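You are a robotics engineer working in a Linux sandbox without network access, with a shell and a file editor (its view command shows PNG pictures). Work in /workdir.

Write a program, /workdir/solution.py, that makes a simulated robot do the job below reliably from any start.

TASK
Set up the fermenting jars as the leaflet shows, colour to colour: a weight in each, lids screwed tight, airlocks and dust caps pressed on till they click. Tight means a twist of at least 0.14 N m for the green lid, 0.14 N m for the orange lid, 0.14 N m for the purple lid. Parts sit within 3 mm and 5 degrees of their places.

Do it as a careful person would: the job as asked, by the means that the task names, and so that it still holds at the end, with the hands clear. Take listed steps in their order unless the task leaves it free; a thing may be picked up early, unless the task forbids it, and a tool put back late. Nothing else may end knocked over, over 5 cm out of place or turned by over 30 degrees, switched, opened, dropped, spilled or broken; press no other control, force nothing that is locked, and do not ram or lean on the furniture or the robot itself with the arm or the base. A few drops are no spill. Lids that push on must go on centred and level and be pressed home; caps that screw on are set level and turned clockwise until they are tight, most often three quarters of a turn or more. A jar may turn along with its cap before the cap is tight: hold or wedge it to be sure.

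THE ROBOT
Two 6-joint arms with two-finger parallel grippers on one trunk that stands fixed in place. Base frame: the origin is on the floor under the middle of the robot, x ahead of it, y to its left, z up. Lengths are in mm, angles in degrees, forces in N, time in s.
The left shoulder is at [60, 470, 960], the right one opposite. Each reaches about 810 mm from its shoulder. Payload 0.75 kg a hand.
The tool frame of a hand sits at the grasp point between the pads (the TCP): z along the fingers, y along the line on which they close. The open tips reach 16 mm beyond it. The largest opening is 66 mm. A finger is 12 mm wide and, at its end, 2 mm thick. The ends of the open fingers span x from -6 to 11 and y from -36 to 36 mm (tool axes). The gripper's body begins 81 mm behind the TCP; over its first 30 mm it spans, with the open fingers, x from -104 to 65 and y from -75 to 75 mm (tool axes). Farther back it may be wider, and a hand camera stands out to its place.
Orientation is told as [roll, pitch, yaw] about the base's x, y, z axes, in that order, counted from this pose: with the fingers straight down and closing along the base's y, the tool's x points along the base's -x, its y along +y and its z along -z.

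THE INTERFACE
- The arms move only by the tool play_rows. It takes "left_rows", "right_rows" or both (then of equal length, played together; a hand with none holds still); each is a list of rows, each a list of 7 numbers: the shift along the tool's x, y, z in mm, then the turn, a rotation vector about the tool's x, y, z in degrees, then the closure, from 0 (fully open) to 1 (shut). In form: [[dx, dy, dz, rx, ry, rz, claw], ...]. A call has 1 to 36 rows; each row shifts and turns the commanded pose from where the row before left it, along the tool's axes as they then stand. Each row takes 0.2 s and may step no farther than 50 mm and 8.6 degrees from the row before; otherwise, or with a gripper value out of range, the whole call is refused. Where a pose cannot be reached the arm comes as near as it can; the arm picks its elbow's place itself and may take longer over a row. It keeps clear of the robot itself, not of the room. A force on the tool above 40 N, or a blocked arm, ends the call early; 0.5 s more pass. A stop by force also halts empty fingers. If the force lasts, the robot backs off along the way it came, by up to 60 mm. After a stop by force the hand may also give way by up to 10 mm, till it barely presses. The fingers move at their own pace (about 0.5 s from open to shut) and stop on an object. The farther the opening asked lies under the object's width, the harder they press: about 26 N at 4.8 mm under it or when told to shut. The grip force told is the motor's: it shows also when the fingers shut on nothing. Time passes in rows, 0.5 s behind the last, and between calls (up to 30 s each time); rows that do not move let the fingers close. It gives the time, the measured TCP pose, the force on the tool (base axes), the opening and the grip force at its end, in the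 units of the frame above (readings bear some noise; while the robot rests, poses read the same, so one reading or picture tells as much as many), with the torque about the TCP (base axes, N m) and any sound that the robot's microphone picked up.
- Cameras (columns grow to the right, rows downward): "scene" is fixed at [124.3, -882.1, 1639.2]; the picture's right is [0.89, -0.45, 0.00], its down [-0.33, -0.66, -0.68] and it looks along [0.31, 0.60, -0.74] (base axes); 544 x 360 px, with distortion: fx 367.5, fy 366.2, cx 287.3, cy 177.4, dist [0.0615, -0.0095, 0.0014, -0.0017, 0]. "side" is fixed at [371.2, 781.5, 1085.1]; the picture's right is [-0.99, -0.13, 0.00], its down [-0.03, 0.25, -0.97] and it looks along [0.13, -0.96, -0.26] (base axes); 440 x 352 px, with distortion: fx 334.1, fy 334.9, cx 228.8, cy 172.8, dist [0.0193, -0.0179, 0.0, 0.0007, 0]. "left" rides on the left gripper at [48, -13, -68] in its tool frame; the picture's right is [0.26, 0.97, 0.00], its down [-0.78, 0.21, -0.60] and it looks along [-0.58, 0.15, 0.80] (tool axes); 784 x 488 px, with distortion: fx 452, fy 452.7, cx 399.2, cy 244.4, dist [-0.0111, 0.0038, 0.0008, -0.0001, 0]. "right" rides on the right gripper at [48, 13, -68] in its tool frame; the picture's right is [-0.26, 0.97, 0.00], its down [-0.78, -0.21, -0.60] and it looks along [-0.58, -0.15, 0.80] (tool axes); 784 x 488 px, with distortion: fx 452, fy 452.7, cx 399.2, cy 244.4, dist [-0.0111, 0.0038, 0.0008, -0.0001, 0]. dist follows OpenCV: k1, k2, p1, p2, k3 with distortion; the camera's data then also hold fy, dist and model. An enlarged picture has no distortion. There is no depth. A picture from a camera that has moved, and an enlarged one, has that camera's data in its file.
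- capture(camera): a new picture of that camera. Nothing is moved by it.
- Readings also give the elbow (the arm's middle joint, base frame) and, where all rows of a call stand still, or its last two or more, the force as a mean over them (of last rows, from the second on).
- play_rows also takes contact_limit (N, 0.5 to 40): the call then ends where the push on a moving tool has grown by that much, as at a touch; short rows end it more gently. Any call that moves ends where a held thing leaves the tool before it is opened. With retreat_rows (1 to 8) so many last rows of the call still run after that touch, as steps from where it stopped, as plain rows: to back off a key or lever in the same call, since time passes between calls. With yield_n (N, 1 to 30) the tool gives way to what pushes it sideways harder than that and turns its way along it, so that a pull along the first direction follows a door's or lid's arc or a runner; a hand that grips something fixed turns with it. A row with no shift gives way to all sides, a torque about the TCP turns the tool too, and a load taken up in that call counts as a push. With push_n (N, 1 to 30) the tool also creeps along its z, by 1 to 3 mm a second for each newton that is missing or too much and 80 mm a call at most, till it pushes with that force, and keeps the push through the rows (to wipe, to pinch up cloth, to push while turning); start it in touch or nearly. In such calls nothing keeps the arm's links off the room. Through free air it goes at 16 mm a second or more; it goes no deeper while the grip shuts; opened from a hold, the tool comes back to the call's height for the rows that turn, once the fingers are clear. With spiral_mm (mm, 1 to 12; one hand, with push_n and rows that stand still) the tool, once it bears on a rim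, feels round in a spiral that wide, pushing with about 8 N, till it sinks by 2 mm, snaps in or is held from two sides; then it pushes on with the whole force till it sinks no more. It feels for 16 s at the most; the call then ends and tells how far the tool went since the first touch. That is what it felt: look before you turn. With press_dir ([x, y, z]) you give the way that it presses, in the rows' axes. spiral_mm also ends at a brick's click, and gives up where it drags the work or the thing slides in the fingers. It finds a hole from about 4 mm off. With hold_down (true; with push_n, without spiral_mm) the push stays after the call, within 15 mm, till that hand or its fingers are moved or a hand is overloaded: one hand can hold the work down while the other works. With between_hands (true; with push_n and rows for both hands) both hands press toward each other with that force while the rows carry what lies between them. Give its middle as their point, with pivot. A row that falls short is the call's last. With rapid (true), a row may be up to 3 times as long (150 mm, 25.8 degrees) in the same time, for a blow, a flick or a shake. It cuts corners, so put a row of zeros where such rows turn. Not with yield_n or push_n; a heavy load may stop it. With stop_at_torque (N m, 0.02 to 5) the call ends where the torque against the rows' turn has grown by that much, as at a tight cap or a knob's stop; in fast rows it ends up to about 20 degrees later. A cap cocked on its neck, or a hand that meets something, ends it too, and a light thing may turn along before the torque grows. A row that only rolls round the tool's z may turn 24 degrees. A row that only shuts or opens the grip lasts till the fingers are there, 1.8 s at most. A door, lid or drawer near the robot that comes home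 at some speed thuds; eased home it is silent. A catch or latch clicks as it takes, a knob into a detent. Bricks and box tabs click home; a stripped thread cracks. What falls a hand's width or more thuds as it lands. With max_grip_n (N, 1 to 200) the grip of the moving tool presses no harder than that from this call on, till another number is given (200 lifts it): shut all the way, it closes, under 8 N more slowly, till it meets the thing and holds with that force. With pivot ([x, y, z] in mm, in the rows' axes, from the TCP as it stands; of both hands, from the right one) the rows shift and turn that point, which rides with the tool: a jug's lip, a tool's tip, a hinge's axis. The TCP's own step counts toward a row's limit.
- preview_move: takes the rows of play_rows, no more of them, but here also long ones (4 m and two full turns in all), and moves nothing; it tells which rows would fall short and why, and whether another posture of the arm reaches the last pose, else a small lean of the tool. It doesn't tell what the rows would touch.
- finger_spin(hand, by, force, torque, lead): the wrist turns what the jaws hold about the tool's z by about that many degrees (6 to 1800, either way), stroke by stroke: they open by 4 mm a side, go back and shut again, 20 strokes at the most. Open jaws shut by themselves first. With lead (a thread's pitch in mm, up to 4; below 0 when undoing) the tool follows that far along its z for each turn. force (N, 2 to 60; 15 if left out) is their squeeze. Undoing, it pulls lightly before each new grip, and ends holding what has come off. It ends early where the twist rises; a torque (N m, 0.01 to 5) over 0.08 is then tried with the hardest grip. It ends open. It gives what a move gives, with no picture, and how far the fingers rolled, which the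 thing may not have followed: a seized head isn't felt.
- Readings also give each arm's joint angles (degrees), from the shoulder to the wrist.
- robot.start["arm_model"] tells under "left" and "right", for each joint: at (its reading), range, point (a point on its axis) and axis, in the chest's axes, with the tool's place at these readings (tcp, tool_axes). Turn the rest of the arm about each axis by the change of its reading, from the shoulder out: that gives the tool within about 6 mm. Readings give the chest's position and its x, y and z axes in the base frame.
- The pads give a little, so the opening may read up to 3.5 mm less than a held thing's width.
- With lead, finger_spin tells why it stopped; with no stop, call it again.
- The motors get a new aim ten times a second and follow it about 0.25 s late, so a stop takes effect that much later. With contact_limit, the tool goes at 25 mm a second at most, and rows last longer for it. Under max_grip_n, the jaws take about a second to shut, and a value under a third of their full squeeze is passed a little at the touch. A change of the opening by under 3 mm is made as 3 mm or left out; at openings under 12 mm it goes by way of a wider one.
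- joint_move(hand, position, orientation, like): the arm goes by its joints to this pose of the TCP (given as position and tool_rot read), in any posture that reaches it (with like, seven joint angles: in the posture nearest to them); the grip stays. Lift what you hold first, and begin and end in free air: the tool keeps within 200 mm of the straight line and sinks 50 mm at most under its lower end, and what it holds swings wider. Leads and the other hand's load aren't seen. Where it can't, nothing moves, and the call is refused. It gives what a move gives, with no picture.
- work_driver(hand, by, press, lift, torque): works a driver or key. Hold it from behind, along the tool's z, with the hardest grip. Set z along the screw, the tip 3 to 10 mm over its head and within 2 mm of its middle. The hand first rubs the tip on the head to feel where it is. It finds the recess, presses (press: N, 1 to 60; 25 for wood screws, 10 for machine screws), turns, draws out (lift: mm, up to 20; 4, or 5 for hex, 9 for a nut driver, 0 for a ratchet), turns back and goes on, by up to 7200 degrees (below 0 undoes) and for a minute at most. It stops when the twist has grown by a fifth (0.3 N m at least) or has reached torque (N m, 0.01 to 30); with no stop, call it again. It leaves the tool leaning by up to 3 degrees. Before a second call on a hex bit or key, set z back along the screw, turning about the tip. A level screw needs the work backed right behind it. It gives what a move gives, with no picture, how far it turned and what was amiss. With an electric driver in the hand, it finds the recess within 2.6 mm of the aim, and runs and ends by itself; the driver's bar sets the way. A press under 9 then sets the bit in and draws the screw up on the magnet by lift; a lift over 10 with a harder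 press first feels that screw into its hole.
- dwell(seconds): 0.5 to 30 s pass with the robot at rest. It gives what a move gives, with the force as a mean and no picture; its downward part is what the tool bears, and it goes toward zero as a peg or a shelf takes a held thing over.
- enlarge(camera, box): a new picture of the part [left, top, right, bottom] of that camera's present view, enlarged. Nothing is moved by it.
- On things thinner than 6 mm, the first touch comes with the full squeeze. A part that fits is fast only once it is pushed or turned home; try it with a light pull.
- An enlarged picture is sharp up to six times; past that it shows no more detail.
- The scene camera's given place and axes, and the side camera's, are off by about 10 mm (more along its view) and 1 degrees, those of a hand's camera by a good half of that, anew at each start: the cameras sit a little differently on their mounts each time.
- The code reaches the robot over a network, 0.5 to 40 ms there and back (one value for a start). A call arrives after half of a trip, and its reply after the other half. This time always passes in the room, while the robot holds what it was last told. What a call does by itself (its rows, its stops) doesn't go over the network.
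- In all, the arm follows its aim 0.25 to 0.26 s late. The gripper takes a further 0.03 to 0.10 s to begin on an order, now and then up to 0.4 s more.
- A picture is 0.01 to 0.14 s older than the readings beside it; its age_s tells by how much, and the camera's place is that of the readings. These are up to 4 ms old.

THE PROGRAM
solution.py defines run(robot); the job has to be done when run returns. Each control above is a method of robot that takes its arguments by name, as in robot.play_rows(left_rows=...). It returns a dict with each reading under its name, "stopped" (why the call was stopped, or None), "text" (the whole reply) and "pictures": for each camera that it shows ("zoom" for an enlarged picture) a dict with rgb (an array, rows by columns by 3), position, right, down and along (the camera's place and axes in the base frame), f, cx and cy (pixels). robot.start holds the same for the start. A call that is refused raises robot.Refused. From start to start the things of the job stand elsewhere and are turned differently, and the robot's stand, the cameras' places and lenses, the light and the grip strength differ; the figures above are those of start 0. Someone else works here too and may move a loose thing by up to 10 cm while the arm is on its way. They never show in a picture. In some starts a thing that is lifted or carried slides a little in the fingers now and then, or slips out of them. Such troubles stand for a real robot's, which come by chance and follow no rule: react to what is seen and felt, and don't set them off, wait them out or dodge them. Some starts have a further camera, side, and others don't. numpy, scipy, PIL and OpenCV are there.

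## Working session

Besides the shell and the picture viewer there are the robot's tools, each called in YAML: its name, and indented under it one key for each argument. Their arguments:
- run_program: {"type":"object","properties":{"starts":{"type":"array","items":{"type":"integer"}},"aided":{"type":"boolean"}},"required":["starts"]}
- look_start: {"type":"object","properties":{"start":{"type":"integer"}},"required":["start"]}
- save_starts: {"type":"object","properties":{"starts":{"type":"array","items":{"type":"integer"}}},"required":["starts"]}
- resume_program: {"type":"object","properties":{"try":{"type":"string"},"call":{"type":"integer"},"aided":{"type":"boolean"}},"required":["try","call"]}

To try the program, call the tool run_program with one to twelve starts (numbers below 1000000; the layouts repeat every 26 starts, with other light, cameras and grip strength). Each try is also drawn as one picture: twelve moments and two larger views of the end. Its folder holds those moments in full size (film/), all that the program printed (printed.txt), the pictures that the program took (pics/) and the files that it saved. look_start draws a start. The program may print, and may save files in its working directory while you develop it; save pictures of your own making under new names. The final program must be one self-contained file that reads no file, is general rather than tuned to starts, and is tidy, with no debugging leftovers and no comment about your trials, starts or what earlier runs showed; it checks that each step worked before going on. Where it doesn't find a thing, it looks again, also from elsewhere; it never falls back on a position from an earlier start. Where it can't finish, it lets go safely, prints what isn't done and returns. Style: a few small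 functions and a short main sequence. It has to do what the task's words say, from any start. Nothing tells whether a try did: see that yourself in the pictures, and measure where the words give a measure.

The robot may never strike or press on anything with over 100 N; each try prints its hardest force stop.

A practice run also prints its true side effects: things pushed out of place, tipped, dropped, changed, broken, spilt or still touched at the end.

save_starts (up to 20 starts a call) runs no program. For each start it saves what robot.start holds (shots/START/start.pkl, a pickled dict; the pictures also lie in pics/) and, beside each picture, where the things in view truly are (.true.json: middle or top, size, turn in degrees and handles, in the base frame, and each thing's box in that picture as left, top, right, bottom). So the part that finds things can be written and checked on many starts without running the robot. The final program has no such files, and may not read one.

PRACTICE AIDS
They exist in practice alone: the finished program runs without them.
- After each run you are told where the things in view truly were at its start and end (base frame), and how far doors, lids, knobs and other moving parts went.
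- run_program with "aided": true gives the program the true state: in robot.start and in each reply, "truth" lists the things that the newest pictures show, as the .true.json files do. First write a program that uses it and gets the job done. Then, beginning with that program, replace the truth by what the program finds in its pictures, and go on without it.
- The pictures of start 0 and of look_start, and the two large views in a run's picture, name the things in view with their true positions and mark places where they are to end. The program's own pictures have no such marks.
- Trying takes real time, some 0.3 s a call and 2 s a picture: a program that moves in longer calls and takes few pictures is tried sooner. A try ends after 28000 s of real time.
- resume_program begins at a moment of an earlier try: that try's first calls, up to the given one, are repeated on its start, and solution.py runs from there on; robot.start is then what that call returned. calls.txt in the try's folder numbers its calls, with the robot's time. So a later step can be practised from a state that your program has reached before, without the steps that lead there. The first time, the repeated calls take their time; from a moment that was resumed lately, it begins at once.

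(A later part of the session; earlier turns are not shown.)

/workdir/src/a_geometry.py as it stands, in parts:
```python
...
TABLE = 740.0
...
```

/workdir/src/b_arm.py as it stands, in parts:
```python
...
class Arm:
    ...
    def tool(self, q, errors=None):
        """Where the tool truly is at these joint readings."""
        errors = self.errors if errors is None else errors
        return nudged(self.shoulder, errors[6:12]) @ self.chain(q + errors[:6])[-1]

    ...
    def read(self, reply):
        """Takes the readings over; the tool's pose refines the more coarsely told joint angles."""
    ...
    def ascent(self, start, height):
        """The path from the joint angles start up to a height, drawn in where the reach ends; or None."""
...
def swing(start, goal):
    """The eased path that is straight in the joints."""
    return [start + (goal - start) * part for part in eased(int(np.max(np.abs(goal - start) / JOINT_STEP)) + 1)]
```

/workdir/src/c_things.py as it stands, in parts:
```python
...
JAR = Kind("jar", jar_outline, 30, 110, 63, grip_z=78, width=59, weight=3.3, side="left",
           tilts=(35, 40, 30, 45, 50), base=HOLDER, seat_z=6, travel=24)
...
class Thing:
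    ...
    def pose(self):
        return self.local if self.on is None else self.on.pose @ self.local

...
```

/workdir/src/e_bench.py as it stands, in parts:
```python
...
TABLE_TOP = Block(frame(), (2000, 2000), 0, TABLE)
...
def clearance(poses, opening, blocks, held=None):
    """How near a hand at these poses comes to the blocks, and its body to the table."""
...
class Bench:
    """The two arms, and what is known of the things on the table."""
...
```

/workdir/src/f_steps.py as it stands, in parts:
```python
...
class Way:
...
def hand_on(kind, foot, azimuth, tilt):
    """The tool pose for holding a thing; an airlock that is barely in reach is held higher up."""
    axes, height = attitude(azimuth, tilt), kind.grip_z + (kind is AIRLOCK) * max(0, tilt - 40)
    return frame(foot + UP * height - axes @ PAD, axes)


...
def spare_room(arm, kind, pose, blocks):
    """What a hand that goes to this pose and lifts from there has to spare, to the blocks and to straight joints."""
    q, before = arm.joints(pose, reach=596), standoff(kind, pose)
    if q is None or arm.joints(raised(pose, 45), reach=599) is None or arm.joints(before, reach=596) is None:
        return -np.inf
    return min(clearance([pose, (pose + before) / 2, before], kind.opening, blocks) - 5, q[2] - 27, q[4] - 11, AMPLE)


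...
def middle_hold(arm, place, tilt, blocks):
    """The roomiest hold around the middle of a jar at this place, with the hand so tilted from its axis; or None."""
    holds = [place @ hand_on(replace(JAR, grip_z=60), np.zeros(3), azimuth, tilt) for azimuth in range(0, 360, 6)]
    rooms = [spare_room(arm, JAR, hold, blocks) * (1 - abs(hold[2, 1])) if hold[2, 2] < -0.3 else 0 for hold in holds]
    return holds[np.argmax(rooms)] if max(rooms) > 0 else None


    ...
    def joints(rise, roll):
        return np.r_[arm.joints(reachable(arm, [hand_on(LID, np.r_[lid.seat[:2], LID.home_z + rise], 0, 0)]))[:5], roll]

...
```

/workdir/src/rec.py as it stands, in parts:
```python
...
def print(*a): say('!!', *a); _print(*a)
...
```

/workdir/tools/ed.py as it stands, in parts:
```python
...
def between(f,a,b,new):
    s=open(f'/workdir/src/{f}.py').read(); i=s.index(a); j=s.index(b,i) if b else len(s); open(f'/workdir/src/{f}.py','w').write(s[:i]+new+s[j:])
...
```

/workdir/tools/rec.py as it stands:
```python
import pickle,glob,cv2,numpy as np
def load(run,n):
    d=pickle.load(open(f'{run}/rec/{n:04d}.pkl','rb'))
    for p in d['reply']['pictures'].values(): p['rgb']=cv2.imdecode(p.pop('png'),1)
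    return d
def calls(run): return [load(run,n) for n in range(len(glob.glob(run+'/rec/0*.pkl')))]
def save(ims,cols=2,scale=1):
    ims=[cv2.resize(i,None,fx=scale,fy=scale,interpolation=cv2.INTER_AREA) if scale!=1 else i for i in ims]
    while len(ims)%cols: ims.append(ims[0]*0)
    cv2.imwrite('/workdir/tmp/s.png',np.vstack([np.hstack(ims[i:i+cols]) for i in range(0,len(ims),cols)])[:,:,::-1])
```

```bash
cd /workdir && cat src/f_steps.py src/g_main.py
```

```text
# ---------------------------------------------------------------- planning

WORK_PLACE = upright([368, -80, TABLE], -90)   # of the holder: both arms reach all its wells there
PAD = np.array([0, 0, 10.0])                   # the middle of the pads in the tool frame
ANY_TILT = (0, 15, 30, 40)
AMPLE = 11                                     # spare room beyond which more is no better
HOLDER_HOLDS = [((0, -39.3, 0), 180, 16), ((47.5, 0, 0), 90, 33), ((-47.5, 0, 0), 90, 33)]   # place, azimuth, width


@dataclass
class Way:
    """How a thing gets somewhere: the arm, its poses for taking it and for setting it, and a score."""
    arm: Arm
    take: np.ndarray
    put: np.ndarray
    score: float = 0.0


def hand_on(kind, foot, azimuth, tilt):
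    """The tool pose for holding a thing; an airlock that is barely in reach is held higher up."""
    axes, height = attitude(azimuth, tilt), kind.grip_z + (kind is AIRLOCK) * max(0, tilt - 40)
    return frame(foot + UP * height - axes @ PAD, axes)


def standoff(kind, pose):
    """The pose from which the hand goes straight along its fingers to hold a thing."""
    return backed(pose, min((kind.height - kind.grip_z + 22) / -pose[2, 2], 66))


def spare_room(arm, kind, pose, blocks):
    """What a hand that goes to this pose and lifts from there has to spare, to the blocks and to straight joints."""
    q, before = arm.joints(pose, reach=596), standoff(kind, pose)
    if q is None or arm.joints(raised(pose, 45), reach=599) is None or arm.joints(before, reach=596) is None:
        return -np.inf
    return min(clearance([pose, (pose + before) / 2, before], kind.opening, blocks) - 5, q[2] - 27, q[4] - 11, AMPLE)


def best_hold(arm, kind, foot, tilt, blocks):
    """The score and the pose of the roomiest hold on a thing that stands at foot."""
    best = (-np.inf, None)
    for turn in sorted(range(-60, 61, 10) if tilt > 15 else range(-160, 161, 20), key=abs):
        if AMPLE - abs(turn) / 30 > best[0]:
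            pose = hand_on(kind, foot, arm.bearing(foot) + turn, tilt)
            room = spare_room(arm, kind, pose, blocks)
            if room > 0 and room - abs(turn) / 30 > best[0]:
                best = (room - abs(turn) / 30, pose)
    return best


def plan(bench, part, goal, tilts, onto=None):
    """The best way to bring the part's foot to the goal, or None."""
    if part.fallen:
        return None
    ends = (part.at, bench.blocks(part, part.on)), (goal, bench.blocks(part, onto))
    for arm in bench.arms_for(part.kind):
        best = Way(arm, None, None, -np.inf)
        for rank, tilt in enumerate(tilts):
            if AMPLE - rank > best.score:
                (first, take), (second, put) = (best_hold(arm, part.kind, foot, tilt, blocks) for foot, blocks in ends)
                best = max(best, Way(arm, take, put, min(first, second) - rank), key=lambda way: way.score)
        if best.take is not None:
            return best
    return None


def plan_fitting(bench, part):
    return plan(bench, part, part.seat, part.kind.tilts, part.target)


def usable(bench, part, foot):
    """Whether a part at foot leaves the work place free and can be taken in its turn, with the jars standing there."""
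    kind = part.kind
    holder = Block(WORK_PLACE, HOLDER_HALF, 0, TABLE + HOLDER.height)
    jars = Block(WORK_PLACE, (WELL_PITCH, 0), JAR.radius, max(kind.home_z + kind.height, JAR.home_z + JAR.height))
    blocks = bench.fixtures + [holder, jars] + [footprint(other) for other in bench.parts if other.kind.home_z > kind.home_z]
    return holder.distance(foot) > kind.radius + 12 and any(
        best_hold(arm, kind, foot, tilt, blocks)[0] > 3 and best_hold(arm, kind, part.seat_at(WORK_PLACE), tilt, [])[0] > 3
        for arm in bench.arms_for(kind) for tilt in kind.tilts)


def free_spots(bench, part, radius):
    """The spots on the table with so much room around them, the nearest to the part first."""
    spots = np.array([(x, y, TABLE) for x, y in product(range(320, 621, 20), range(-510, 331, 20))])
    spots = spots[np.min([block.distance(spots) for block in bench.blocks(part)], 0) > radius + 25]
    return sorted(spots, key=lambda spot: norm(spot - part.at))


def plan_parking(bench, part):
    """A way to the nearest free spot from which the part can be fitted, or None."""
    ways = (plan(bench, part, spot, ANY_TILT) for spot in free_spots(bench, part, part.kind.radius) if usable(bench, part, spot))
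    return next(filter(None, islice(ways, 20)), None)


def middle_hold(arm, place, tilt, blocks):
    """The roomiest hold around the middle of a jar at this place, with the hand so tilted from its axis; or None."""
    holds = [place @ hand_on(replace(JAR, grip_z=60), np.zeros(3), azimuth, tilt) for azimuth in range(0, 360, 6)]
    rooms = [spare_room(arm, JAR, hold, blocks) * (1 - abs(hold[2, 1])) if hold[2, 2] < -0.3 else 0 for hold in holds]
    return holds[np.argmax(rooms)] if max(rooms) > 0 else None


def plan_righting(bench, jar):
    """A way to stand a fallen jar up or, failing that, to lay it down with its mouth toward the arm."""
    blocks = bench.blocks(jar) + [replace(TABLE_TOP, top=TABLE - 4)]
    takes = [(arm, sign * tilt, middle_hold(arm, jar.pose, sign * tilt, blocks))
             for tilt, sign, arm in product((45, 55, 35, 65, 80, 95, 110, 125, 140), (1, -1), bench.arms)]
    takes = [(arm, tilt, take) for arm, tilt, take in takes if take is not None]
    goals = [(upright(spot), arm, tilt, take)
             for spot in free_spots(bench, jar, JAR.radius)[:120:4] for arm, tilt, take in takes if abs(tilt) < 70]
    goals += [(lying(spot, arm.bearing(spot) + turn), arm, tilt, take)
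              for spot in free_spots(bench, jar, JAR.height / 2)[::4] for arm, tilt, take in takes for turn in (180, 140, 220)]
    ways = (Way(arm, take, middle_hold(arm, goal, tilt, blocks)) for goal, arm, tilt, take in goals)
    return next((way for way in ways if way.put is not None), None)


def plan_bringing(bench, holder):
    """A way to carry the holder by the wood around its middle well."""
    for (point, azimuth, width), arm, tilt in product(HOLDER_HOLDS, bench.arms_for(HOLDER), HOLDER.tilts):
        hold = hand_on(HOLDER, np.array(point), azimuth, tilt)
        ends = [place @ hold for place in (holder.pose, WORK_PLACE)]
        HOLDER.width, HOLDER.opening = width, width + 18
        if all(spare_room(arm, HOLDER, pose, bench.blocks(holder)) > 3 for pose in ends):
            return Way(arm, *ends)
    return None


# ---------------------------------------------------------------- handling

IN_HAND = np.array([3, 0.5, 3, 0.5, 1, 1e-3])
SEATED = np.array([5, 5, 3, 1, 1, 1e-3])
TIGHT = 0.27   # N m as read: the twist asked for, the wrist's friction and a margin


def check_grip(arm):
    if abs(arm.gap - arm.held.kind.width) > 4.5:
        raise Trouble(f"the {arm.held} has slipped in the fingers")


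def reachable(arm, poses):
    """The first of the poses that the arm can take."""
    for pose in poses:
        if arm.joints(pose) is not None:
            return pose
    raise Trouble(f"the {arm.side} arm doesn't reach")


def clear_of(arm, kind, pose):
    """The standoff, or as much of it as the arm reaches."""
    return reachable(arm, np.linspace(standoff(kind, pose), pose, 9)[:5])


def grasp(bench, arm, thing, pose, roll=None):
    """Goes to a thing along the fingers and closes them on it."""
    before = clear_of(arm, thing.kind, pose)
    if roll is not None or norm(difference(arm.pose, before)) > 8 or abs(arm.gap - thing.kind.opening) > 3:
        arm.opening = thing.kind.opening
        bench.go(arm, arm.joints(before, roll))
    arm.settle(before, pose[:3, 1:2].T, within=1.5)
    arm.move(pose, step=8)
    arm.settle(pose, np.eye(3), within=2.5)
    if norm((arm.pose - pose)[:3, 3]) > 6:
        raise Trouble(f"the fingers are held up on their way to the {thing}")
    arm.grip(0)
    if abs(arm.gap - thing.kind.width) > 4.5:
        arm.grip(thing.kind.opening)
        raise Trouble(f"the fingers don't hold the {thing} as they should")
    arm.held, arm.took, thing.origin = thing, pose, replace(thing)
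    across = arm.pose[:3, 1]
    centred = upright(thing.at + across * (across @ (arm.pose[:3, 3] - thing.at)), np.degrees(np.arctan2(-across[0], across[1])))
    thing.put(thing.pose if thing.kind is HOLDER or thing.fallen else centred, arm)


def take(bench, thing, planner):
    """Looks where the thing is now, takes it in the way that the planner gives, and lifts it."""
    for _ in range(4):
        way, before = planner(bench, thing), thing.pose
        if way is None:
            raise Trouble(f"there is no way to take the {thing}")
        way.arm.opening = thing.kind.opening
        bench.locate(way.arm, thing, standoff(thing.kind, way.take))
        if norm(difference(thing.pose, before)) < 5:
            pose = thing.pose @ inv(before) @ way.take
            grasp(bench, way.arm, thing, pose)
            way.arm.load = thing.kind.weight
            way.arm.move(reachable(way.arm, [raised(pose, by) for by in (40, 30)]), step=8)
            check_grip(way.arm)
            return way
    raise Trouble(f"the {thing} isn't seen at one place")


def holding(arm, pose, foot, headroom):
    """The tool pose, turned about as the given one, at which the held thing stands at foot, as upright as can be."""
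    lean = np.degrees(np.cross((pose @ arm.held.local)[:3, 2], UP))
    turns = [rot(lean * part) @ pose[:3, :3] for part in (1, 0.7, 0.4, 0)]
    return raised(reachable(arm, [frame(foot + UP * headroom - axes @ arm.held.local[:3, 3], axes) for axes in turns]), -headroom)


def measure_held(arm):
    """Corrects from a picture how the thing lies in the fingers, where it may have slid down."""
    thing = arm.held
    slides = np.arange(0, thing.kind.height - thing.kind.grip_z + 8, 4)
    match = View(arm).best_fit(thing, np.outer(slides, -UP), IN_HAND)
    if match.quality > GOOD:
        thing.put(match.pose, arm)
    check_grip(arm)


def lower(bench, arm, pose, foot, travel):
    """Lowers the held thing into its seat at foot, trying round about if it catches; gives the tool pose for the seat."""
    thing = arm.held
    bench.go(arm, arm.joints(reachable(arm, [raised(pose, travel + by) for by in (18, 14, 10)])))
    for n in range(15):
        if n % 5 == 0:
            measure_held(arm)
            pose = holding(arm, pose, foot, travel + 12)
        aim = shifted(pose, rot(UP * 137.5 * n)[0] * min(n, 1.3 + n / 7))
        arm.move(raised(aim, travel + 4), step=8)
        arm.settle(raised(aim, travel + 4))
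        arm.move(raised(aim, max(travel - 9, 0)), step=4)
        if thing.at[2] - foot[2] < max(travel - 5, 4):
            pose, arm.load = frame([*arm.pose[:2, 3], pose[2, 3]], pose[:3, :3]), 0
            arm.move(pose, step=5, force=-UP)
            check_grip(arm)
            return pose
        arm.move(raised(aim, travel + 6), step=8)
    raise Trouble(f"the {thing} doesn't go in")


def press(arm, pose):
    """Presses the held part, harder and harder, till it clicks."""
    for force in (6, 11, 16, 22, 27, 32):
        if "snap" not in arm.heard:
            arm.move(raised(pose, max(0, arm.pose[2, 3] - pose[2, 3] - 2)), force=-force * UP)
    if "snap" not in arm.heard:
        raise Trouble(f"the {arm.held} didn't click")


def let_be(arm, on):
    """Notes that the held thing has come to rest on another or on the table."""
    thing, arm.held, arm.load = arm.held, None, 0
    if thing.fallen:
        thing.put(lying(apply(thing.pose, UP * JAR.height / 2), yaw_of(thing.pose @ inv(ON_ITS_SIDE))), None)
    else:
        thing.put(upright([*thing.at[:2], thing.kind.home_z if on else thing.kind.rest_z], yaw_of(thing.pose)), on)


def release(arm, on):
    """Takes the push off, lets the held thing go where it stands and draws the hand back."""
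    thing, arm.load = arm.held, 0
    arm.follow([arm.q], rest=1)
    let_be(arm, on)
    arm.grip(thing.kind.opening)
    arm.move(clear_of(arm, thing.kind, arm.pose), step=12)


def stroke(bench, arm, lid, height):
    """Turns the lid, which is so far from home, by most of a turn or till it is tight; tells whether it is.

    Pressing down keeps the jar from turning along.
    """
    def joints(rise, roll):
        return np.r_[arm.joints(reachable(arm, [hand_on(LID, np.r_[lid.seat[:2], LID.home_z + rise], 0, 0)]))[:5], roll]

    q, hard = joints(height, -165), 0
    grasp(bench, arm, lid, arm.tool(q), q)
    while q[5] < 160 and hard < 2:
        q = joints(max(apply(arm.pose, PAD)[2] - LID.grip_z - LID.home_z - 0.3, -1), q[5] + 30)
        arm.follow([q], force=-(18 if height < 4 else 12) * UP)
        hard += arm.twist > TIGHT
    release(arm, lid.target)
    return hard >= 2


def screw(bench, lid):
    if not any(stroke(bench, bench.arms[1], lid, height) for height in (7, 3, 1, 1)):
        raise Trouble(f"the {lid} doesn't get tight")


def shove(arm, poses):
    """Pushes through the poses, making up for the arm's give with more force."""
    force = np.zeros(3)
    for pose in poses:
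        arm.move(pose, force=force)
        levers = arm.jacobian(arm.q)[:2]
        give = levers / np.degrees(STIFFNESS) @ levers.T * 1000   # mm per N
        force[:2] += 0.5 * np.linalg.solve(give, (pose - arm.pose)[:2, 3])
        force *= 20 / max(norm(force), 20)
    arm.follow([arm.q])


def push(bench, way, turn):
    """Pushes the holder along one of its axes with the tips of the open fingers, and turns it evenly as it goes."""
    holder, ahead = bench.holder, way / norm(way)
    places = [holder.pose @ upright(rot(UP * turn * part / 2) @ way * part, turn * part)
              for part in np.linspace(0, 1, int(norm(way) / 12) + 2)]
    for arm, tilt in product(bench.arms_for(HOLDER), (45, 50, 40)):
        hand = frame(UP * 29 - ahead * (np.abs(ahead[:2]) @ HOLDER_HALF + 13), attitude(np.angle(ahead @ (1, 1j, 0), deg=True), tilt))
        poses = [holder.pose @ shifted(hand, -8 * ahead)] + [place @ hand for place in places]
        if all(arm.joints(pose, reach=596) is not None for pose in poses) and clearance(poses, WIDEST, bench.fixtures) > 0:
            arm.opening = WIDEST
            bench.go(arm, arm.joints(raised(poses[0], 30)))
            arm.move(poses[0], step=8)
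            shove(arm, poses[1:])
            holder.put(places[-1], None)
            return arm.move(backed(arm.pose, 25), step=12)
    raise Trouble("the holder can't be pushed on")


# ---------------------------------------------------------------- the steps of the job

def park(bench, part):
    way = take(bench, part, plan_parking)
    lower(bench, way.arm, way.put, np.r_[apply(way.put, PAD)[:2], TABLE], 0)
    release(way.arm, None)


def stand_up(bench, jar):
    way = take(bench, jar, plan_righting)
    bench.go(way.arm, way.arm.joints(raised(way.put, 25)))
    way.arm.move(way.put, step=5)
    release(way.arm, None)
    bench.locate(way.arm, jar, way.arm.pose)


def clear_work_place(bench):
    """Parks the parts that are in the way, till a fresh look finds none."""
    in_the_way = lambda part: norm(part.at - WORK_PLACE[:3, 3]) < 320 and not usable(bench, part, part.at)
    for _ in range(3):
        for part in filter(in_the_way, bench.parts):
            park(bench, part)
        bench.review(WORK_PLACE[:3, 3])
        if not any(map(in_the_way, bench.parts)):
            return
    raise Trouble("the work place doesn't get clear")


def bring_holder(bench):
    holder = bench.holder
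    clear_work_place(bench)
    arm = take(bench, holder, plan_bringing).arm
    if bench.holder_place is None:
        bench.holder_place = holder.origin.pose
    start, end = (raised(place, 50) for place in (holder.origin.pose, WORK_PLACE))
    detours = [nudged(start, difference(end, start) * part - [0, aside, 0, 0, 0, 0])
               for aside in range(0, 121, 20) for part in (0.5, 0.3, 0.15)]
    routes = [[place @ inv(holder.local) for place in (start, via, end)] for via in detours]
    swept = lambda route: [nudged(a, difference(b, a) * part) for a, b in zip(route, route[1:]) for part in np.linspace(0, 1, 9)]
    room = lambda route: min(clearance(swept(route), arm.gap, bench.blocks(holder), holder), 15)
    for pose in max(routes, key=room):
        arm.move(pose, step=12)
        check_grip(arm)
    arm.move(WORK_PLACE @ inv(holder.local), step=6)
    if holder.at[2] > TABLE + 5.5:
        raise Trouble("the holder doesn't come down to the table")
    release(arm, None)
    bench.locate(arm, holder, arm.pose)


def set_in_place(bench, part):
    """Takes the part, lowers it into its seat and presses it home if it is one that clicks."""
    if plan_fitting(bench, part) is None:
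        park(bench, part)
    way = plan_fitting(bench, part)
    if way is None:
        raise Trouble(f"there is no way to fit the {part}")
    way.arm.opening = WIDEST
    bench.locate(way.arm, part.target, standoff(part.kind, way.put))
    way = take(bench, part, plan_fitting)
    way.arm.heard = ""
    pose = lower(bench, way.arm, way.put, part.seat, part.kind.travel)
    try:
        if part.kind in (AIRLOCK, CAP):
            press(way.arm, pose)
    finally:
        release(way.arm, part.target)


def centre(bench, weight):
    """Draws a weight that lies to one side to the middle of its jar."""
    for _ in range(3):
        way = norm((weight.at - weight.seat)[:2]) > 1.8 and plan_fitting(bench, weight)
        if way:
            grasp(bench, way.arm, weight, way.take)
            way.arm.move(way.put)
            release(way.arm, weight.target)
            bench.locate(way.arm, weight, way.arm.pose, SEATED)


def fit_one(bench, kind):
    """Fits the next part of this kind that can be got at, and checks that it is seated."""
    left = [part for part in bench.parts if part.kind is kind and not part.done]
    part = next((part for part in left if part.seated or plan_fitting(bench, part)), left[0])
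    if not (part.seated and kind is LID):
        set_in_place(bench, part)
    if kind is LID:
        screw(bench, part)
    if kind in (JAR, WEIGHT, LID):
        bench.locate(bench.busy, part, bench.busy.pose, sigma=SEATED)
        if part.at[2] > max(part.seat[2], kind.home_z) + 3.5 or norm((part.at - part.seat)[:2]) > 6:
            raise Trouble(f"the {part} isn't seated")
    if kind is WEIGHT:
        centre(bench, part)
    part.done = True


def slide_back(bench):
    """Pushes the holder back to its place: first lengthwise, then ahead in stages."""
    for _ in range(8):
        bench.locate(bench.busy or bench.arms[1], bench.holder)
        rest = inv(bench.holder.pose) @ bench.holder_place
        ahead, turn = rest[1, 3], yaw_of(rest)
        aside = rest[0, 3] + ahead * np.tan(np.radians(turn / 2))
        if abs(aside) > 18:
            push(bench, np.array([aside, 0, 0]), 0)
        elif ahead > 12:
            stage = ahead / np.ceil(ahead / 100)
            push(bench, np.array([0, stage, 0]), np.clip(turn * stage / ahead, -stage / 6, stage / 6))
        else:
            return
    raise Trouble("the holder is not back in its place")


def put_back(bench, arm):
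    """Puts the held thing where it was taken, or else straight down."""
    origin = arm.held.origin
    try:
        if origin.fallen:
            bench.go(arm, arm.joints(raised(arm.took, 25)))
            arm.move(arm.took, step=5)
        else:
            lower(bench, arm, arm.took, origin.at, 15)
    except Trouble:
        arm.load, height = 0, np.inf
        while arm.gap > 4 and arm.pose[2, 3] < height - 3:
            height = arm.pose[2, 3]
            arm.move(raised(arm.pose, -7), step=4)
    release(arm, origin.on)


def free_hand(bench):
    """Gets the working arm clear and in step again, with empty fingers."""
    arm = bench.busy or bench.arms[0]
    thing = arm.held
    if thing and arm.gap < 4:
        let_be(arm, None)
        arm.opening = WIDEST
    elif thing and thing.kind is LID and thing.origin.seated:
        release(arm, thing.target)
    with suppress(Trouble):
        arm.rise(60)
    arm.jump(arm.q)
    if arm.held:
        put_back(bench, arm)


def recover(bench):
    """Frees the hand, looks at what is around it and stands up any jar that has fallen over."""
    point = (bench.busy or bench.arms[0]).pose[:3, 3]
    free_hand(bench)
    bench.review(point)
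    for jar, _ in product(bench.parts, range(3)):
        if jar.fallen:
            stand_up(bench, jar)


def attempt(bench, step, *arguments):
    """Does a step, starting it afresh a few times if it goes wrong."""
    for tries in range(5):
        try:
            if tries:
                recover(bench)
            return step(bench, *arguments)
        except Trouble as trouble:
            print(f"{step.__name__}: {trouble}")
    raise Trouble(f"{step.__name__} keeps going wrong")


def run(robot):
    bench = Bench(robot)
    try:
        attempt(bench, Bench.survey)
        attempt(bench, bring_holder)
        for part in bench.parts:
            attempt(bench, fit_one, part.kind)
        attempt(bench, slide_back)
    except Trouble:
        print("Not done:", ", ".join([str(part) for part in bench.parts if not part.done] + ["holder back in its place"]))
        with suppress(Trouble):
            free_hand(bench)
    with suppress(Trouble):
        attempt(bench, Bench.withdraw)
```

```bash
cd /workdir && cat tools/t5.py && cat tools/sim.py && cat src/rec.py && cat mk.sh tools/simall.sh
```

```text
import sys; sys.path.insert(0,'/workdir/tools')
from sim import *
import sim
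for i in map(int,sys.argv[1:]):
    b=setup(i); bring_holder(b); d0=[(t.local) for t in b.parts]; rng=np.random.default_rng(i); out=[]
    for k in range(6):
        for t,l in zip(b.parts,d0): t.local=l; t.on=None
        for a in b.arms: a.q=a.joints(HOMES[a.side]); a.gap=a.opening=66; a.held=None
        b.busy=None; jar=b.parts[k%3]
        while True:
            h=rng.uniform(0,360); c=jar.at+rot(UP*(h+rng.normal()*30))[:,0]*rng.uniform(55,100)*rng.choice([-1,1]); P=lying(c,h)
            if min(bl.distance(apply(P,np.array([[0,0,0],[0,0,55],[0,0,110]]))).min() for bl in b.blocks(jar))>32: break
        jar.local=P; t0=time.time(); n=0; res='ok'
        try:
            while jar.fallen and n<3: stand_up(b,jar); n+=1
            if jar.fallen: res='STILL'
            elif not (plan_fitting(b,jar) or plan_parking(b,jar)): res='NOFIT'
        except Trouble as e: res='FAIL '+str(e)[:30]
        out.append(f"({c[0]:.0f},{c[1]:.0f},d{norm((c-b.arms[0].shoulder[:3,3])[:2]):.0f},h{(h-b.arms[0].bearing(c)+180)%360-180:.0f}) {n} {res} {time.time()-t0:.0f}s")
    print(i,' | '.join(out),flush=True)
# kinematic dry run of the whole program on the true layouts: no robot, no vision
import sys,types,time,pickle,copy; sys.path.insert(0,'/workdir/tools')
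import os; os.environ['SRC']='a_geometry b_arm c_things d_vision e_bench f_steps'
exec(open('/workdir/tools/offl.py').read())
from layouts import layout
START=pickle.load(open('/workdir/shots/0/start.pkl','rb'))
EV=[]; ST=dict(calls=0,rows=0,pics=0); VERB=os.environ.get('V')
def follow(s,path,force=(0,0,0),rest=2):
    assert all(q is not None for q in path); ST['calls']+=1; ST['rows']+=len(path)+rest
    if len(path): s.q=np.array(path[-1])
    if s.opening: s.gap=s.opening
    s.twist=0.3 if s.q[5]>-100 and force[2]<-15 else 0
    if force[2]<-10: s.heard='snap'
def jump(s,q): s.q=q
NEAR=[None]
def grip(s,o): s.opening=o; s.gap=o if o else NEAR[0].kind.width; ST['calls']+=1
Arm.follow,Arm.jump,Arm.grip=follow,jump,grip
_grasp=grasp
def desc(arm,pose): return f"{arm.side[0]} t{np.degrees(np.arccos(np.clip(-pose[2,2],-1,1))):.0f} a{(np.degrees(np.arctan2(-pose[0,1],-pose[1,1]))*-1+180-arm.bearing(pose[:3,3])+180)%360-180:.0f}"
def grasp(bench,arm,thing,pose,roll=None):
    NEAR[0]=thing; _grasp(bench,arm,thing,pose,roll)
    if arm.side!=thing.kind.side: EV.append(f'{thing} by {arm.side}')
    if VERB: print('  grasp',thing,thing.at,desc(arm,pose),arm.q.round())
_release=release
def release(arm,on):
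    if VERB: print('    release',arm.held.at,desc(arm,arm.pose),arm.q.round())
    _release(arm,on)
class View(Camera):
    def __init__(s,arm): super().__init__(arm,arm.q,arm.gap); ST['pics']+=1
    def fit(s,thing,guess,sigma,others=(),reaches=None):
        if VERB: print('     see',thing,round(s.visible(thing,guess,others)[1],2),desc(s.arm,s.arm.pose),round(norm(s.pose[:3,3]-guess[:3,3])))
        return Match(guess,1.)
    def best_fit(s,thing,shifts,sigma,others=()): return s.fit(thing,thing.pose,sigma,others)
_park=park
def park(bench,part):
    a=part.at; _park(bench,part); EV.append(f'park {part.colour[0]}{part.kind.name[0]} {norm(part.at-a):.0f}')
def setup(i,jit=None):
    b=Bench(types.SimpleNamespace(start=START)); T=[true_thing(t) for t in layout(i)]
    for th in [b.holder]+b.parts:
        t=next(t for t in T if t.kind is th.kind and (t.colour==th.colour or t.kind is HOLDER)); T.remove(t); th.local=t.local
    for a in b.arms: a.q=a.joints(HOMES[a.side]); a.gap=66
    rack=[t.at for t in b.parts if t.kind is AIRLOCK]; al=rack[2]-rack[1]
    b.fixtures.append(Block(upright(np.mean(rack,0),np.degrees(np.arctan2(al[1],al[0]))),(98,22),0,761)); return b
def dry(i):
    b=setup(i); EV.clear(); ST.update(calls=0,rows=0,pics=0); t0=time.time(); place=b.holder.pose; w='?'
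    try:
        w='bring'; bring_holder(b); EV.append(f'holder w{HOLDER.width} {b.busy.side}')
        for p in b.parts: w=f'fit {p}'; fit_one(b,p.kind)
        w='slide'; slide_back(b); b.withdraw(); res='ok'
    except Exception as e:
        res=f'FAIL {w}: {e!r}'
        if VERB: raise
    print(i,res,f'{time.time()-t0:.0f}s',ST,EV,flush=True)
if __name__=='__main__':
    for i in (map(int,sys.argv[1:]) if sys.argv[1:] else range(26)): dry(i)

# ---- development recorder (not part of the final program)
import pickle as _pk, os as _os, time as _time, traceback as _tb
np.set_printoptions(precision=1, suppress=True, linewidth=220)
T0 = _time.time()
def say(*a):
    with open('log.txt', 'a') as f: f.write(' '.join(map(str, a)) + '\n')
class Recorder:
    def __init__(s, robot, n=0):
        s.robot, s.start, s.Refused, s.n, s.truth, s.time = robot, robot.start, robot.Refused, n, {}, 0
        _os.makedirs('rec', exist_ok=True); s.keep('start', {}, robot.start)
    def keep(s, name, k, r):
        s.last = r; s.time = r.get('time', s.time); pics = {c: {a: b for a, b in p.items() if a != 'rgb'} for c, p in (r.get('pictures') or {}).items()}
        if name in ('capture', 'start'):
            for c, p in (r.get('pictures') or {}).items(): pics[c]['png'] = cv2.imencode('.png', p['rgb'], [16, 1])[1]
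        else: pics = {}
        _pk.dump(dict(name=name, args=k, reply={**r, 'pictures': pics}, state=state(B[0]) if B and name == 'capture' else None), open(f'rec/{s.n:04d}.pkl', 'wb')); s.n += 1
    def __getattr__(s, name):
        def call(**k):
            r = getattr(s.robot, name)(**k); s.keep(name, k, r); return r
        return call
MOVES = []; B = []; G = [np.eye(4)]
def state(b):
    al = [b.holder] + b.parts + b.arms; ix = lambda o: None if o is None else next(i for i, a in enumerate(al) if a is o)
    return dict(things=[(t.local, ix(t.on), t.done) for t in al[:16]], busy=ix(b.busy), place=b.holder_place, fix=[(f.pose, f.half, f.radius, f.top) for f in b.fixtures], G=G[0],
                arms=[dict({k: v for k, v in vars(a).items() if k not in ('robot', 'held', 'optics')}, held=ix(a.held)) for a in b.arms])
def restore(b, d):
    al = [b.holder] + b.parts + b.arms; ob = lambda i: None if i is None else al[i]
    for t, (l, on, done) in zip(al, d['things']): t.local, t.on, t.done = l, ob(on), done
    for t in al[:16]:
        if t.seated: t.on.bears.append(t)
    for a, v in zip(b.arms, d['arms']): vars(a).update(v); a.held = ob(v['held'])
    b.busy, b.holder_place, b.fixtures, G[0] = ob(d['busy']), d['place'], [Block(*f) for f in d['fix']], d['G']
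def true_of(thing, r):
    food = {'green': 'cabbage', 'orange': 'carrot', 'purple': 'beetroot'}
    name = {HOLDER: 'jar holder', WEIGHT: 'pickle weight', JAR: f'{food.get(thing.colour)} jar'}.get(thing.kind, str(thing))
    c = [t for t in r.get('truth') or [] if t['name'] == name]
    if not c: return None
    t = min(c, key=lambda t: norm(np.array(t['centre']) - thing.at)); return np.array(t['centre'], float), t
def vs_truth(thing, r):
    t = true_of(thing, r)
    if t is None: return ''
    return f"ERR{apply(G[0] @ thing.pose, UP * thing.kind.height / 2) - t[0]} tilt{t[1]['tilt']}" + (f" yaw{yaw_of(G[0] @ thing.pose) - t[1]['yaw']:.1f}" if thing.kind is HOLDER else '')
def _logged(method):
    inner = getattr(Arm, method)
    def outer(s, *a, **k):
        q0, n0 = s.q, s.robot.n
        try: return inner(s, *a, **k)
        finally:
          if s.robot.n > n0:
            r = s.robot.last; e = ''
            if method == 'follow':
                F = (a[1:2] or [k.get('force', (0, 0, 0))])[0]
                e = f'e{difference(s.pose, s.tool(a[0][-1]))} n{len(a[0])}' + (f' f{np.array(F)}' if np.any(F) else '')
                MOVES.append(dict(n=s.robot.n - 1, side=s.side, q0=q0, path=np.array(a[0]), q=s.q, cmd=s.command, load=s.load, force=F, held=s.held is not None))
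            extra = [l for l in r['text'].split('\n') if not l.startswith(('left_', 'right_', 'time', 'chest', 'left joints', 'right joints'))]
            say(f"  #{s.robot.n - 1} {s.robot.time:.0f}s {s.side[0]} {method} p{s.pose[:3, 3]}", e, f"F{np.round(r[s.side + '_contact_force']).astype(int)[2]} Mz{s.twist} g{s.gap}", r['stopped'] or '', extra or '')
    setattr(Arm, method, outer)
for _m in ('follow', 'grip'): _logged(_m)
LASTFIT = [None]; _fit = View.fit
def _f(s, *a, **k): LASTFIT[:] = [_fit(s, *a, **k), *LASTFIT[:2]]; return LASTFIT[0]
View.fit = _f
_measure = Bench.measure
def _m2(b, view, thing, *a, **k):
    at = thing.at; ok = _measure(b, view, thing, *a, **k); rb = view.arm.robot
    say(f" #{rb.n - 1} SEE {thing} q{LASTFIT[0].quality:.2f} at{thing.at} d{thing.at - at}", vs_truth(thing, rb.last), '' if ok else 'NOT SEEN'); return ok
Bench.measure = _m2
_mh = measure_held
def measure_held(arm):
    t = arm.held; p = t.pose; _mh(arm); rb = arm.robot
    say(f" #{rb.n - 1} HELD {t} q{'/'.join(f'{m.quality:.2f}' for m in LASTFIT[::-1])} d{difference(t.pose, p)}", vs_truth(t, rb.last), '| target', vs_truth(t.target, rb.last) if t.target else '')
_find = find
def find(thing, views, others):
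    ok = _find(thing, views, others); say(f" FIND {thing} in {len(views)}:", thing.at if ok else 'no'); return ok
_cal = calibrate
TRUE = {}; _vi = View.__init__
def _vi2(s, arm, rgb=None):
    _vi(s, arm, rgb); s.reply = arm.robot.last
View.__init__ = _vi2
def calibrate(arms, things, views):
    t0 = _time.time(); _cal(arms, things, views); say(f'calibrated in {_time.time() - t0:.0f}s', [a.errors for a in arms])
    r = dict(truth=[t for v in views for t in v.reply.get('truth') or []]); K = [t for t in things if t.local is not None and true_of(t, r)]
    if K:
        P = np.array([t.at[:2] @ (1, 1j) for t in K]); Q = np.array([true_of(t, r)[0][:2] @ (1, 1j) for t in K]); ok = abs(P - Q) < 20; P, Q = P[ok], Q[ok]
        z = np.vdot(P - P.mean(), Q - Q.mean()); z /= abs(z); t = Q.mean() - z * P.mean(); G[0] = upright([t.real, t.imag, 0], np.angle(z, deg=True))
        say('gauge', G[0][:2, 3], round(yaw_of(G[0]), 2), [f"{t.colour[0]}{t.kind.name[0]}:{norm((apply(G[0], t.at) - true_of(t, r)[0])[:2]):.1f}" for t in K])
_attempt = attempt; _print = print
def print(*a): say('!!', *a); _print(*a)
def attempt(bench, step, *a):
    rb = bench.arms[0].robot
    say(f"== {step.__name__} {a[0].name if a else ''} call {rb.n - 1} t{rb.time:.0f} real{_time.time() - T0:.0f}")
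    _pk.dump(state(bench), open(f'rec/state{rb.n - 1:04d}.pkl', 'wb')); _pk.dump(MOVES, open('moves.pkl', 'wb'))
    return _attempt(bench, step, *a)
_init = Bench.__init__
def _init2(b, robot): _init(b, robot); B[:] = [b]
Bench.__init__ = _init2
_run = run
def run(robot):
    try:
        if RESUME is None: return _run(Recorder(robot))
        folder, n = RESUME; start = _pk.load(open(f'/workdir/runs/{folder}/rec/0000.pkl', 'rb'))['reply'] if _os.path.exists(f'/workdir/runs/{folder}/rec/0000.pkl') else None
        for p in start['pictures'].values(): p['rgb'] = cv2.imdecode(p.pop('png'), 1)
        rb = Recorder(robot, n); rb.start = start; bench = Bench(rb); restore(bench, _pk.load(open(f'/workdir/runs/{folder}/rec/state{n:04d}.pkl', 'rb')))
        if bench.holder_place is None:
            attempt(bench, bring_holder)
        for part in [p for p in bench.parts if not p.done][:STEPS]: attempt(bench, fit_one, part.kind)
        if all(p.done for p in bench.parts): attempt(bench, slide_back)
        bench.withdraw()
    except Exception:
        say(_tb.format_exc()); raise
    finally:
        say(f'end real{_time.time() - T0:.0f} cpu{_time.process_time():.0f}'); _pk.dump(MOVES, open('moves.pkl', 'wb'))
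#!/bin/bash
# ./mk.sh final | dev [folder call [steps]]
cd /workdir; cat src/[a-g]_*.py > solution.py
if [ "$1" != final ]; then
  if [ -n "$2" ]; then echo "RESUME, STEPS = ('$2', $3), ${4:-99}" >> solution.py; else echo "RESUME = None" >> solution.py; fi
  cat src/rec.py >> solution.py
fi
python3 -m py_compile solution.py && wc -l solution.py
cd /workdir; (python3 tools/sim.py $(seq 0 12) > tmp/a.txt 2>&1 &  python3 tools/sim.py $(seq 13 25) > tmp/b.txt 2>&1; wait); cat tmp/a.txt tmp/b.txt
```

```bash
cd /workdir && (timeout 500 python3 tools/t5.py 0 1 2 3 4 5 > tmp/a.txt 2>&1 & timeout 500 python3 tools/t5.py 6 7 8 9 10 11 > tmp/b.txt 2>&1; wait); cat tmp/a.txt tmp/b.txt
```

```text
0 (574,130,d616,h-97) 1 ok 2s | (650,62,d718,h-79) 0 FAIL there is no way to take the or 0s | (564,298,d532,h148) 1 ok 2s | (573,151,d604,h-114) 1 ok 2s | (630,181,d639,h109) 0 FAIL there is no way to take the or 1s | (624,210,d621,h46) 0 FAIL the left arm finds no free way 2s
1 (486,239,d485,h141) 1 ok 3s | (652,133,d681,h103) 0 FAIL there is no way to take the or 1s | (489,276,d471,h39) 1 ok 2s | (518,75,d605,h-48) 2 ok 4s | (673,152,d691,h-87) 0 FAIL there is no way to take the or 1s | (479,258,d470,h29) 1 ok 2s
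2 (527,-15,d673,h140) 1 ok 2s | (669,235,d653,h-123) 2 ok 4s | (607,270,d582,h74) 1 ok 2s | (540,-9,d678,h-70) 1 ok 2s | (642,89,d696,h-28) 0 FAIL there is no way to take the or 1s | (586,255,d568,h-150) 1 ok 2s
3 (631,41,d715,h68) 2 ok 6s | (700,241,d680,h-75) 2 ok 5s | (555,264,d537,h-100) 1 ok 2s | (661,103,d704,h-12) 0 FAIL there is no way to take the pu 1s | (645,233,d631,h127) 1 ok 3s | (593,247,d578,h-133) 1 ok 2s
4 (570,37,d669,h118) 1 ok 2s | (607,16,d711,h119) 2 ok 6s | (665,245,d645,h158) 1 ok 2s | (506,194,d524,h153) 1 ok 2s | (649,4,d751,h143) 0 FAIL there is no way to take the or 0s | (685,188,d686,h-43) 2 ok 4s
5 (532,31,d645,h-27) 1 ok 2s | (680,123,d710,h127) 0 FAIL there is no way to take the or 1s | (612,160,d633,h-17) 0 FAIL there is no way to take the gr 1s | (623,96,d675,h-145) 1 ok 1s | (667,112,d705,h148) 0 FAIL there is no way to take the or 1s | (532,315,d497,h-90) 1 ok 2s
6 (641,37,d725,h-130) 1 ok 1s | (488,206,d503,h27) 2 ok 5s | (638,269,d612,h138) 1 ok 2s | (595,69,d668,h87) 2 ok 3s | (526,144,d569,h-131) 1 ok 2s | (603,279,d575,h150) 1 ok 3s
7 (552,24,d664,h150) 1 ok 2s | (653,216,d645,h-110) 0 FAIL there is no way to take the or 1s | (505,276,d486,h28) 1 ok 2s | (633,32,d721,h-139) 1 ok 1s | (660,133,d688,h169) 0 FAIL there is no way to take the or 1s | (546,331,d506,h-50) 1 ok 2s
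8 (650,24,d740,h-10) 0 FAIL the left arm finds no free way 2s | (530,203,d541,h164) 1 ok 2s | (647,273,d619,h-48) 1 FAIL the left arm finds no free way 4s | (673,89,d721,h86) 0 FAIL there is no way to take the pu 0s | (605,262,d583,h-117) 1 ok 2s | (639,273,d612,h15) 0 FAIL the left arm finds no free way 1s
9 (538,129,d588,h-67) 1 ok 2s | (671,112,d708,h112) 0 FAIL there is no way to take the or 1s | (570,315,d533,h63) 2 ok 5s | (487,253,d480,h-130) 1 ok 3s | (623,165,d641,h-132) 0 FAIL there is no way to take the or 1s | (575,303,d542,h65) 2 ok 5s
10 (560,119,d611,h-27) 2 ok 3s | (622,122,d661,h86) 0 FAIL there is no way to take the or 1s | (559,336,d516,h-178) 1 ok 3s | (579,123,d624,h141) 1 ok 2s | (647,91,d699,h160) 0 FAIL there is no way to take the or 1s | (553,302,d521,h163) 0 FAIL the left arm finds no free way 3s
11 (608,15,d712,h-26) 1 ok 1s | (656,169,d668,h100) 0 FAIL there is no way to take the or 1s | (658,248,d638,h-127) 1 ok 2s | (590,31,d689,h-8) 2 ok 3s | (594,43,d684,h69) 0 FAIL there is no way to take the or 1s | (594,278,d568,h73) 1 ok 2s
```

```bash
cd /workdir && cat > tmp/d5.py <<'E'
import sys; sys.path.insert(0,'/workdir/tools')
src=open('/workdir/tools/t5.py').read()
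src=src.replace("import sim\n","""import sim
_go=Bench.go
def go(b,arm,goal):
    try: return _go(b,arm,goal)
    except Trouble as e:
        if goal is None: raise
        blocks=b.blocks(arm.held)+[TABLE_TOP]
        room = lambda path: clearance(map(arm.tool, path), max(arm.gap, arm.opening), blocks, arm.held)
        print('FAIL held',arm.held,'q',arm.q.round(),'goal',goal.round(),'z',arm.pose[:3,2].round(2),arm.tool(goal)[:3,2].round(2),'ends',room([arm.q]),room([goal]))
        for height in np.arange(min(arm.pose[2, 3], arm.tool(goal)[2, 3]), 1120, 75):
            up, down = arm.ascent(arm.q, height), arm.ascent(goal, height)
            print('  ',round(height),bool(up),bool(down),(round(room(swing(up[-1],down[-1]))),round(room(up)),round(room(down))) if up and down else '')
        raise
Bench.go=go
""")
exec(src)
E
python3 tmp/d5.py 8 2>&1 | cut -c1-260
```

```text
FAIL held purple jar q [ 40.  64.  46. -31.  19.   6.] goal [ 33.  56.  64. -23. 105. 154.] z [ 0.71 -0.38 -0.59] [-0.35  0.68 -0.64] ends 25.0 19.353316730552706
   801 True True (-53, 25, 19)
   876 True True (-29, 25, 19)
   951 True False 
   1026 True False 
   1101 True False 
FAIL held green jar q [  24.   39.   91.  -63.   33. -164.] goal [ 18.  46.  69.  -4.  49. 142.] z [ 0.64  0.25 -0.73] [ 0.27 -0.04 -0.96] ends 8.740216090319791 15.285103258431109
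   805 True True (-12, 9, 15)
   880 False True 
   955 False True 
   1030 False True 
   1105 False True 
FAIL held green jar q [17. 63. 31.  5. 79. 13.] goal [ 13.  55.  52.  17.  81. 169.] z [ 0.08 -0.11 -0.99] [-0.18 -0.26 -0.95] ends 6.972215872501806 19.35329394632538
   804 True True (0, 7, 19)
   879 True False 
   954 True False 
   1029 True False 
   1104 True False 
8 (650,24,d740,h-10) 0 FAIL the left arm finds no free way 2s | (530,203,d541,h164) 1 ok 2s | (647,273,d619,h-48) 1 FAIL the left arm finds no free way 3s | (673,89,d721,h86) 0 FAIL there is no way to take the pu 0s | (605,262,d583,h-117) 1 ok 2s | (639,273,d6
```

```bash
cd /workdir && python3 - <<'E'
import sys; sys.path.insert(0,'tools'); from ed import *
between(F,"def middle_hold","def plan_righting",'''def middle_hold(arm, place, tilt, blocks):
    """The roomiest hold around the middle of a jar at this place, with the hand so tilted from its axis; or None."""
    holds = [place @ hand_on(replace(JAR, grip_z=60), np.zeros(3), azimuth, tilt) for azimuth in range(0, 360, 6)]
    rooms = [(spare_room(arm, JAR, hold, blocks) * (1 - abs(hold[2, 1])), hold) for hold in holds if hold[2, 2] < -0.3]
    rooms.sort(key=lambda room: -room[0])
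    return next((hold for room, hold in rooms if room > 0 and arm.ascent(arm.joints(hold), TABLE + 220)), None)


''')
E
grep -n "def middle_hold" -A 10 src/f_steps.py; (timeout 500 python3 tools/t5.py 0 1 2 3 4 5 > tmp/a.txt 2>&1 & timeout 500 python3 tools/t5.py 6 7 8 9 10 11 > tmp/b.txt 2>&1; wait); cat tmp/a.txt tmp/b.txt
```

```text
96:def middle_hold(arm, place, tilt, blocks):
97-    """The roomiest hold around the middle of a jar at this place, with the hand so tilted from its axis; or None."""
98-    holds = [place @ hand_on(replace(JAR, grip_z=60), np.zeros(3), azimuth, tilt) for azimuth in range(0, 360, 6)]
99-    rooms = [(spare_room(arm, JAR, hold, blocks) * (1 - abs(hold[2, 1])), hold) for hold in holds if hold[2, 2] < -0.3]
100-    rooms.sort(key=lambda room: -room[0])
101-    return next((hold for room, hold in rooms if room > 0 and arm.ascent(arm.joints(hold), TABLE + 220)), None)
102-
103-
104-def plan_righting(bench, jar):
105-    """A way to stand a fallen jar up or, failing that, to lay it down with its mouth toward the arm."""
106-    blocks = bench.blocks(jar) + [replace(TABLE_TOP, top=TABLE - 4)]
0 (574,130,d616,h-97) 1 ok 2s | (650,62,d718,h-79) 0 FAIL there is no way to take the or 0s | (564,298,d532,h148) 1 ok 2s | (573,151,d604,h-114) 1 ok 2s | (630,181,d639,h109) 0 FAIL there is no way to take the or 1s | (624,210,d621,h46) 2 ok 4s
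1 (486,239,d485,h141) 1 ok 3s | (652,133,d681,h103) 0 FAIL there is no way to take the or 1s | (489,276,d471,h39) 1 ok 3s | (518,75,d605,h-48) 2 ok 4s | (673,152,d691,h-87) 0 FAIL there is no way to take the or 1s | (479,258,d470,h29) 1 ok 2s
2 (527,-15,d673,h140) 1 ok 2s | (669,235,d653,h-123) 2 ok 4s | (607,270,d582,h74) 1 ok 2s | (540,-9,d678,h-70) 1 ok 2s | (642,89,d696,h-28) 0 FAIL there is no way to take the or 1s | (586,255,d568,h-150) 1 ok 2s
3 (631,41,d715,h68) 2 ok 6s | (700,241,d680,h-75) 2 ok 5s | (555,264,d537,h-100) 1 ok 2s | (661,103,d704,h-12) 0 FAIL there is no way to take the pu 1s | (645,233,d631,h127) 1 ok 3s | (593,247,d578,h-133) 1 ok 2s
4 (570,37,d669,h118) 1 ok 2s | (607,16,d711,h119) 2 ok 6s | (665,245,d645,h158) 1 ok 2s | (506,194,d524,h153) 1 ok 2s | (649,4,d751,h143) 0 FAIL there is no way to take the or 0s | (685,188,d686,h-43) 2 ok 4s
5 (532,31,d645,h-27) 1 ok 2s | (680,123,d710,h127) 0 FAIL there is no way to take the or 1s | (612,160,d633,h-17) 0 FAIL there is no way to take the gr 1s | (623,96,d675,h-145) 1 ok 2s | (667,112,d705,h148) 0 FAIL there is no way to take the or 1s | (532,315,d497,h-90) 1 ok 2s
6 (641,37,d725,h-130) 1 ok 1s | (488,206,d503,h27) 2 ok 5s | (638,269,d612,h138) 1 ok 2s | (595,69,d668,h87) 2 ok 3s | (526,144,d569,h-131) 1 ok 2s | (603,279,d575,h150) 1 ok 3s
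7 (552,24,d664,h150) 1 ok 2s | (653,216,d645,h-110) 0 FAIL there is no way to take the or 1s | (505,276,d486,h28) 1 ok 3s | (633,32,d721,h-139) 1 ok 1s | (660,133,d688,h169) 0 FAIL there is no way to take the or 1s | (546,331,d506,h-50) 1 ok 2s
8 (650,24,d740,h-10) 0 FAIL the left arm finds no free way 1s | (530,203,d541,h164) 1 ok 2s | (647,273,d619,h-48) 3 ok 6s | (673,89,d721,h86) 0 FAIL there is no way to take the pu 0s | (605,262,d583,h-117) 1 ok 2s | (639,273,d612,h15) 2 ok 4s
9 (538,129,d588,h-67) 1 ok 2s | (671,112,d708,h112) 0 FAIL there is no way to take the or 1s | (570,315,d533,h63) 2 ok 4s | (487,253,d480,h-130) 1 ok 3s | (623,165,d641,h-132) 0 FAIL there is no way to take the or 1s | (575,303,d542,h65) 2 ok 5s
10 (560,119,d611,h-27) 2 ok 3s | (622,122,d661,h86) 0 FAIL there is no way to take the or 1s | (559,336,d516,h-178) 1 ok 3s | (579,123,d624,h141) 1 ok 2s | (647,91,d699,h160) 0 FAIL there is no way to take the or 1s | (553,302,d521,h163) 1 ok 3s
11 (608,15,d712,h-26) 1 ok 1s | (656,169,d668,h100) 0 FAIL there is no way to take the or 1s | (658,248,d638,h-127) 1 ok 2s | (590,31,d689,h-8) 2 ok 3s | (594,43,d684,h69) 0 FAIL there is no way to take the or 1s | (594,278,d568,h73) 1 ok 3s
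```

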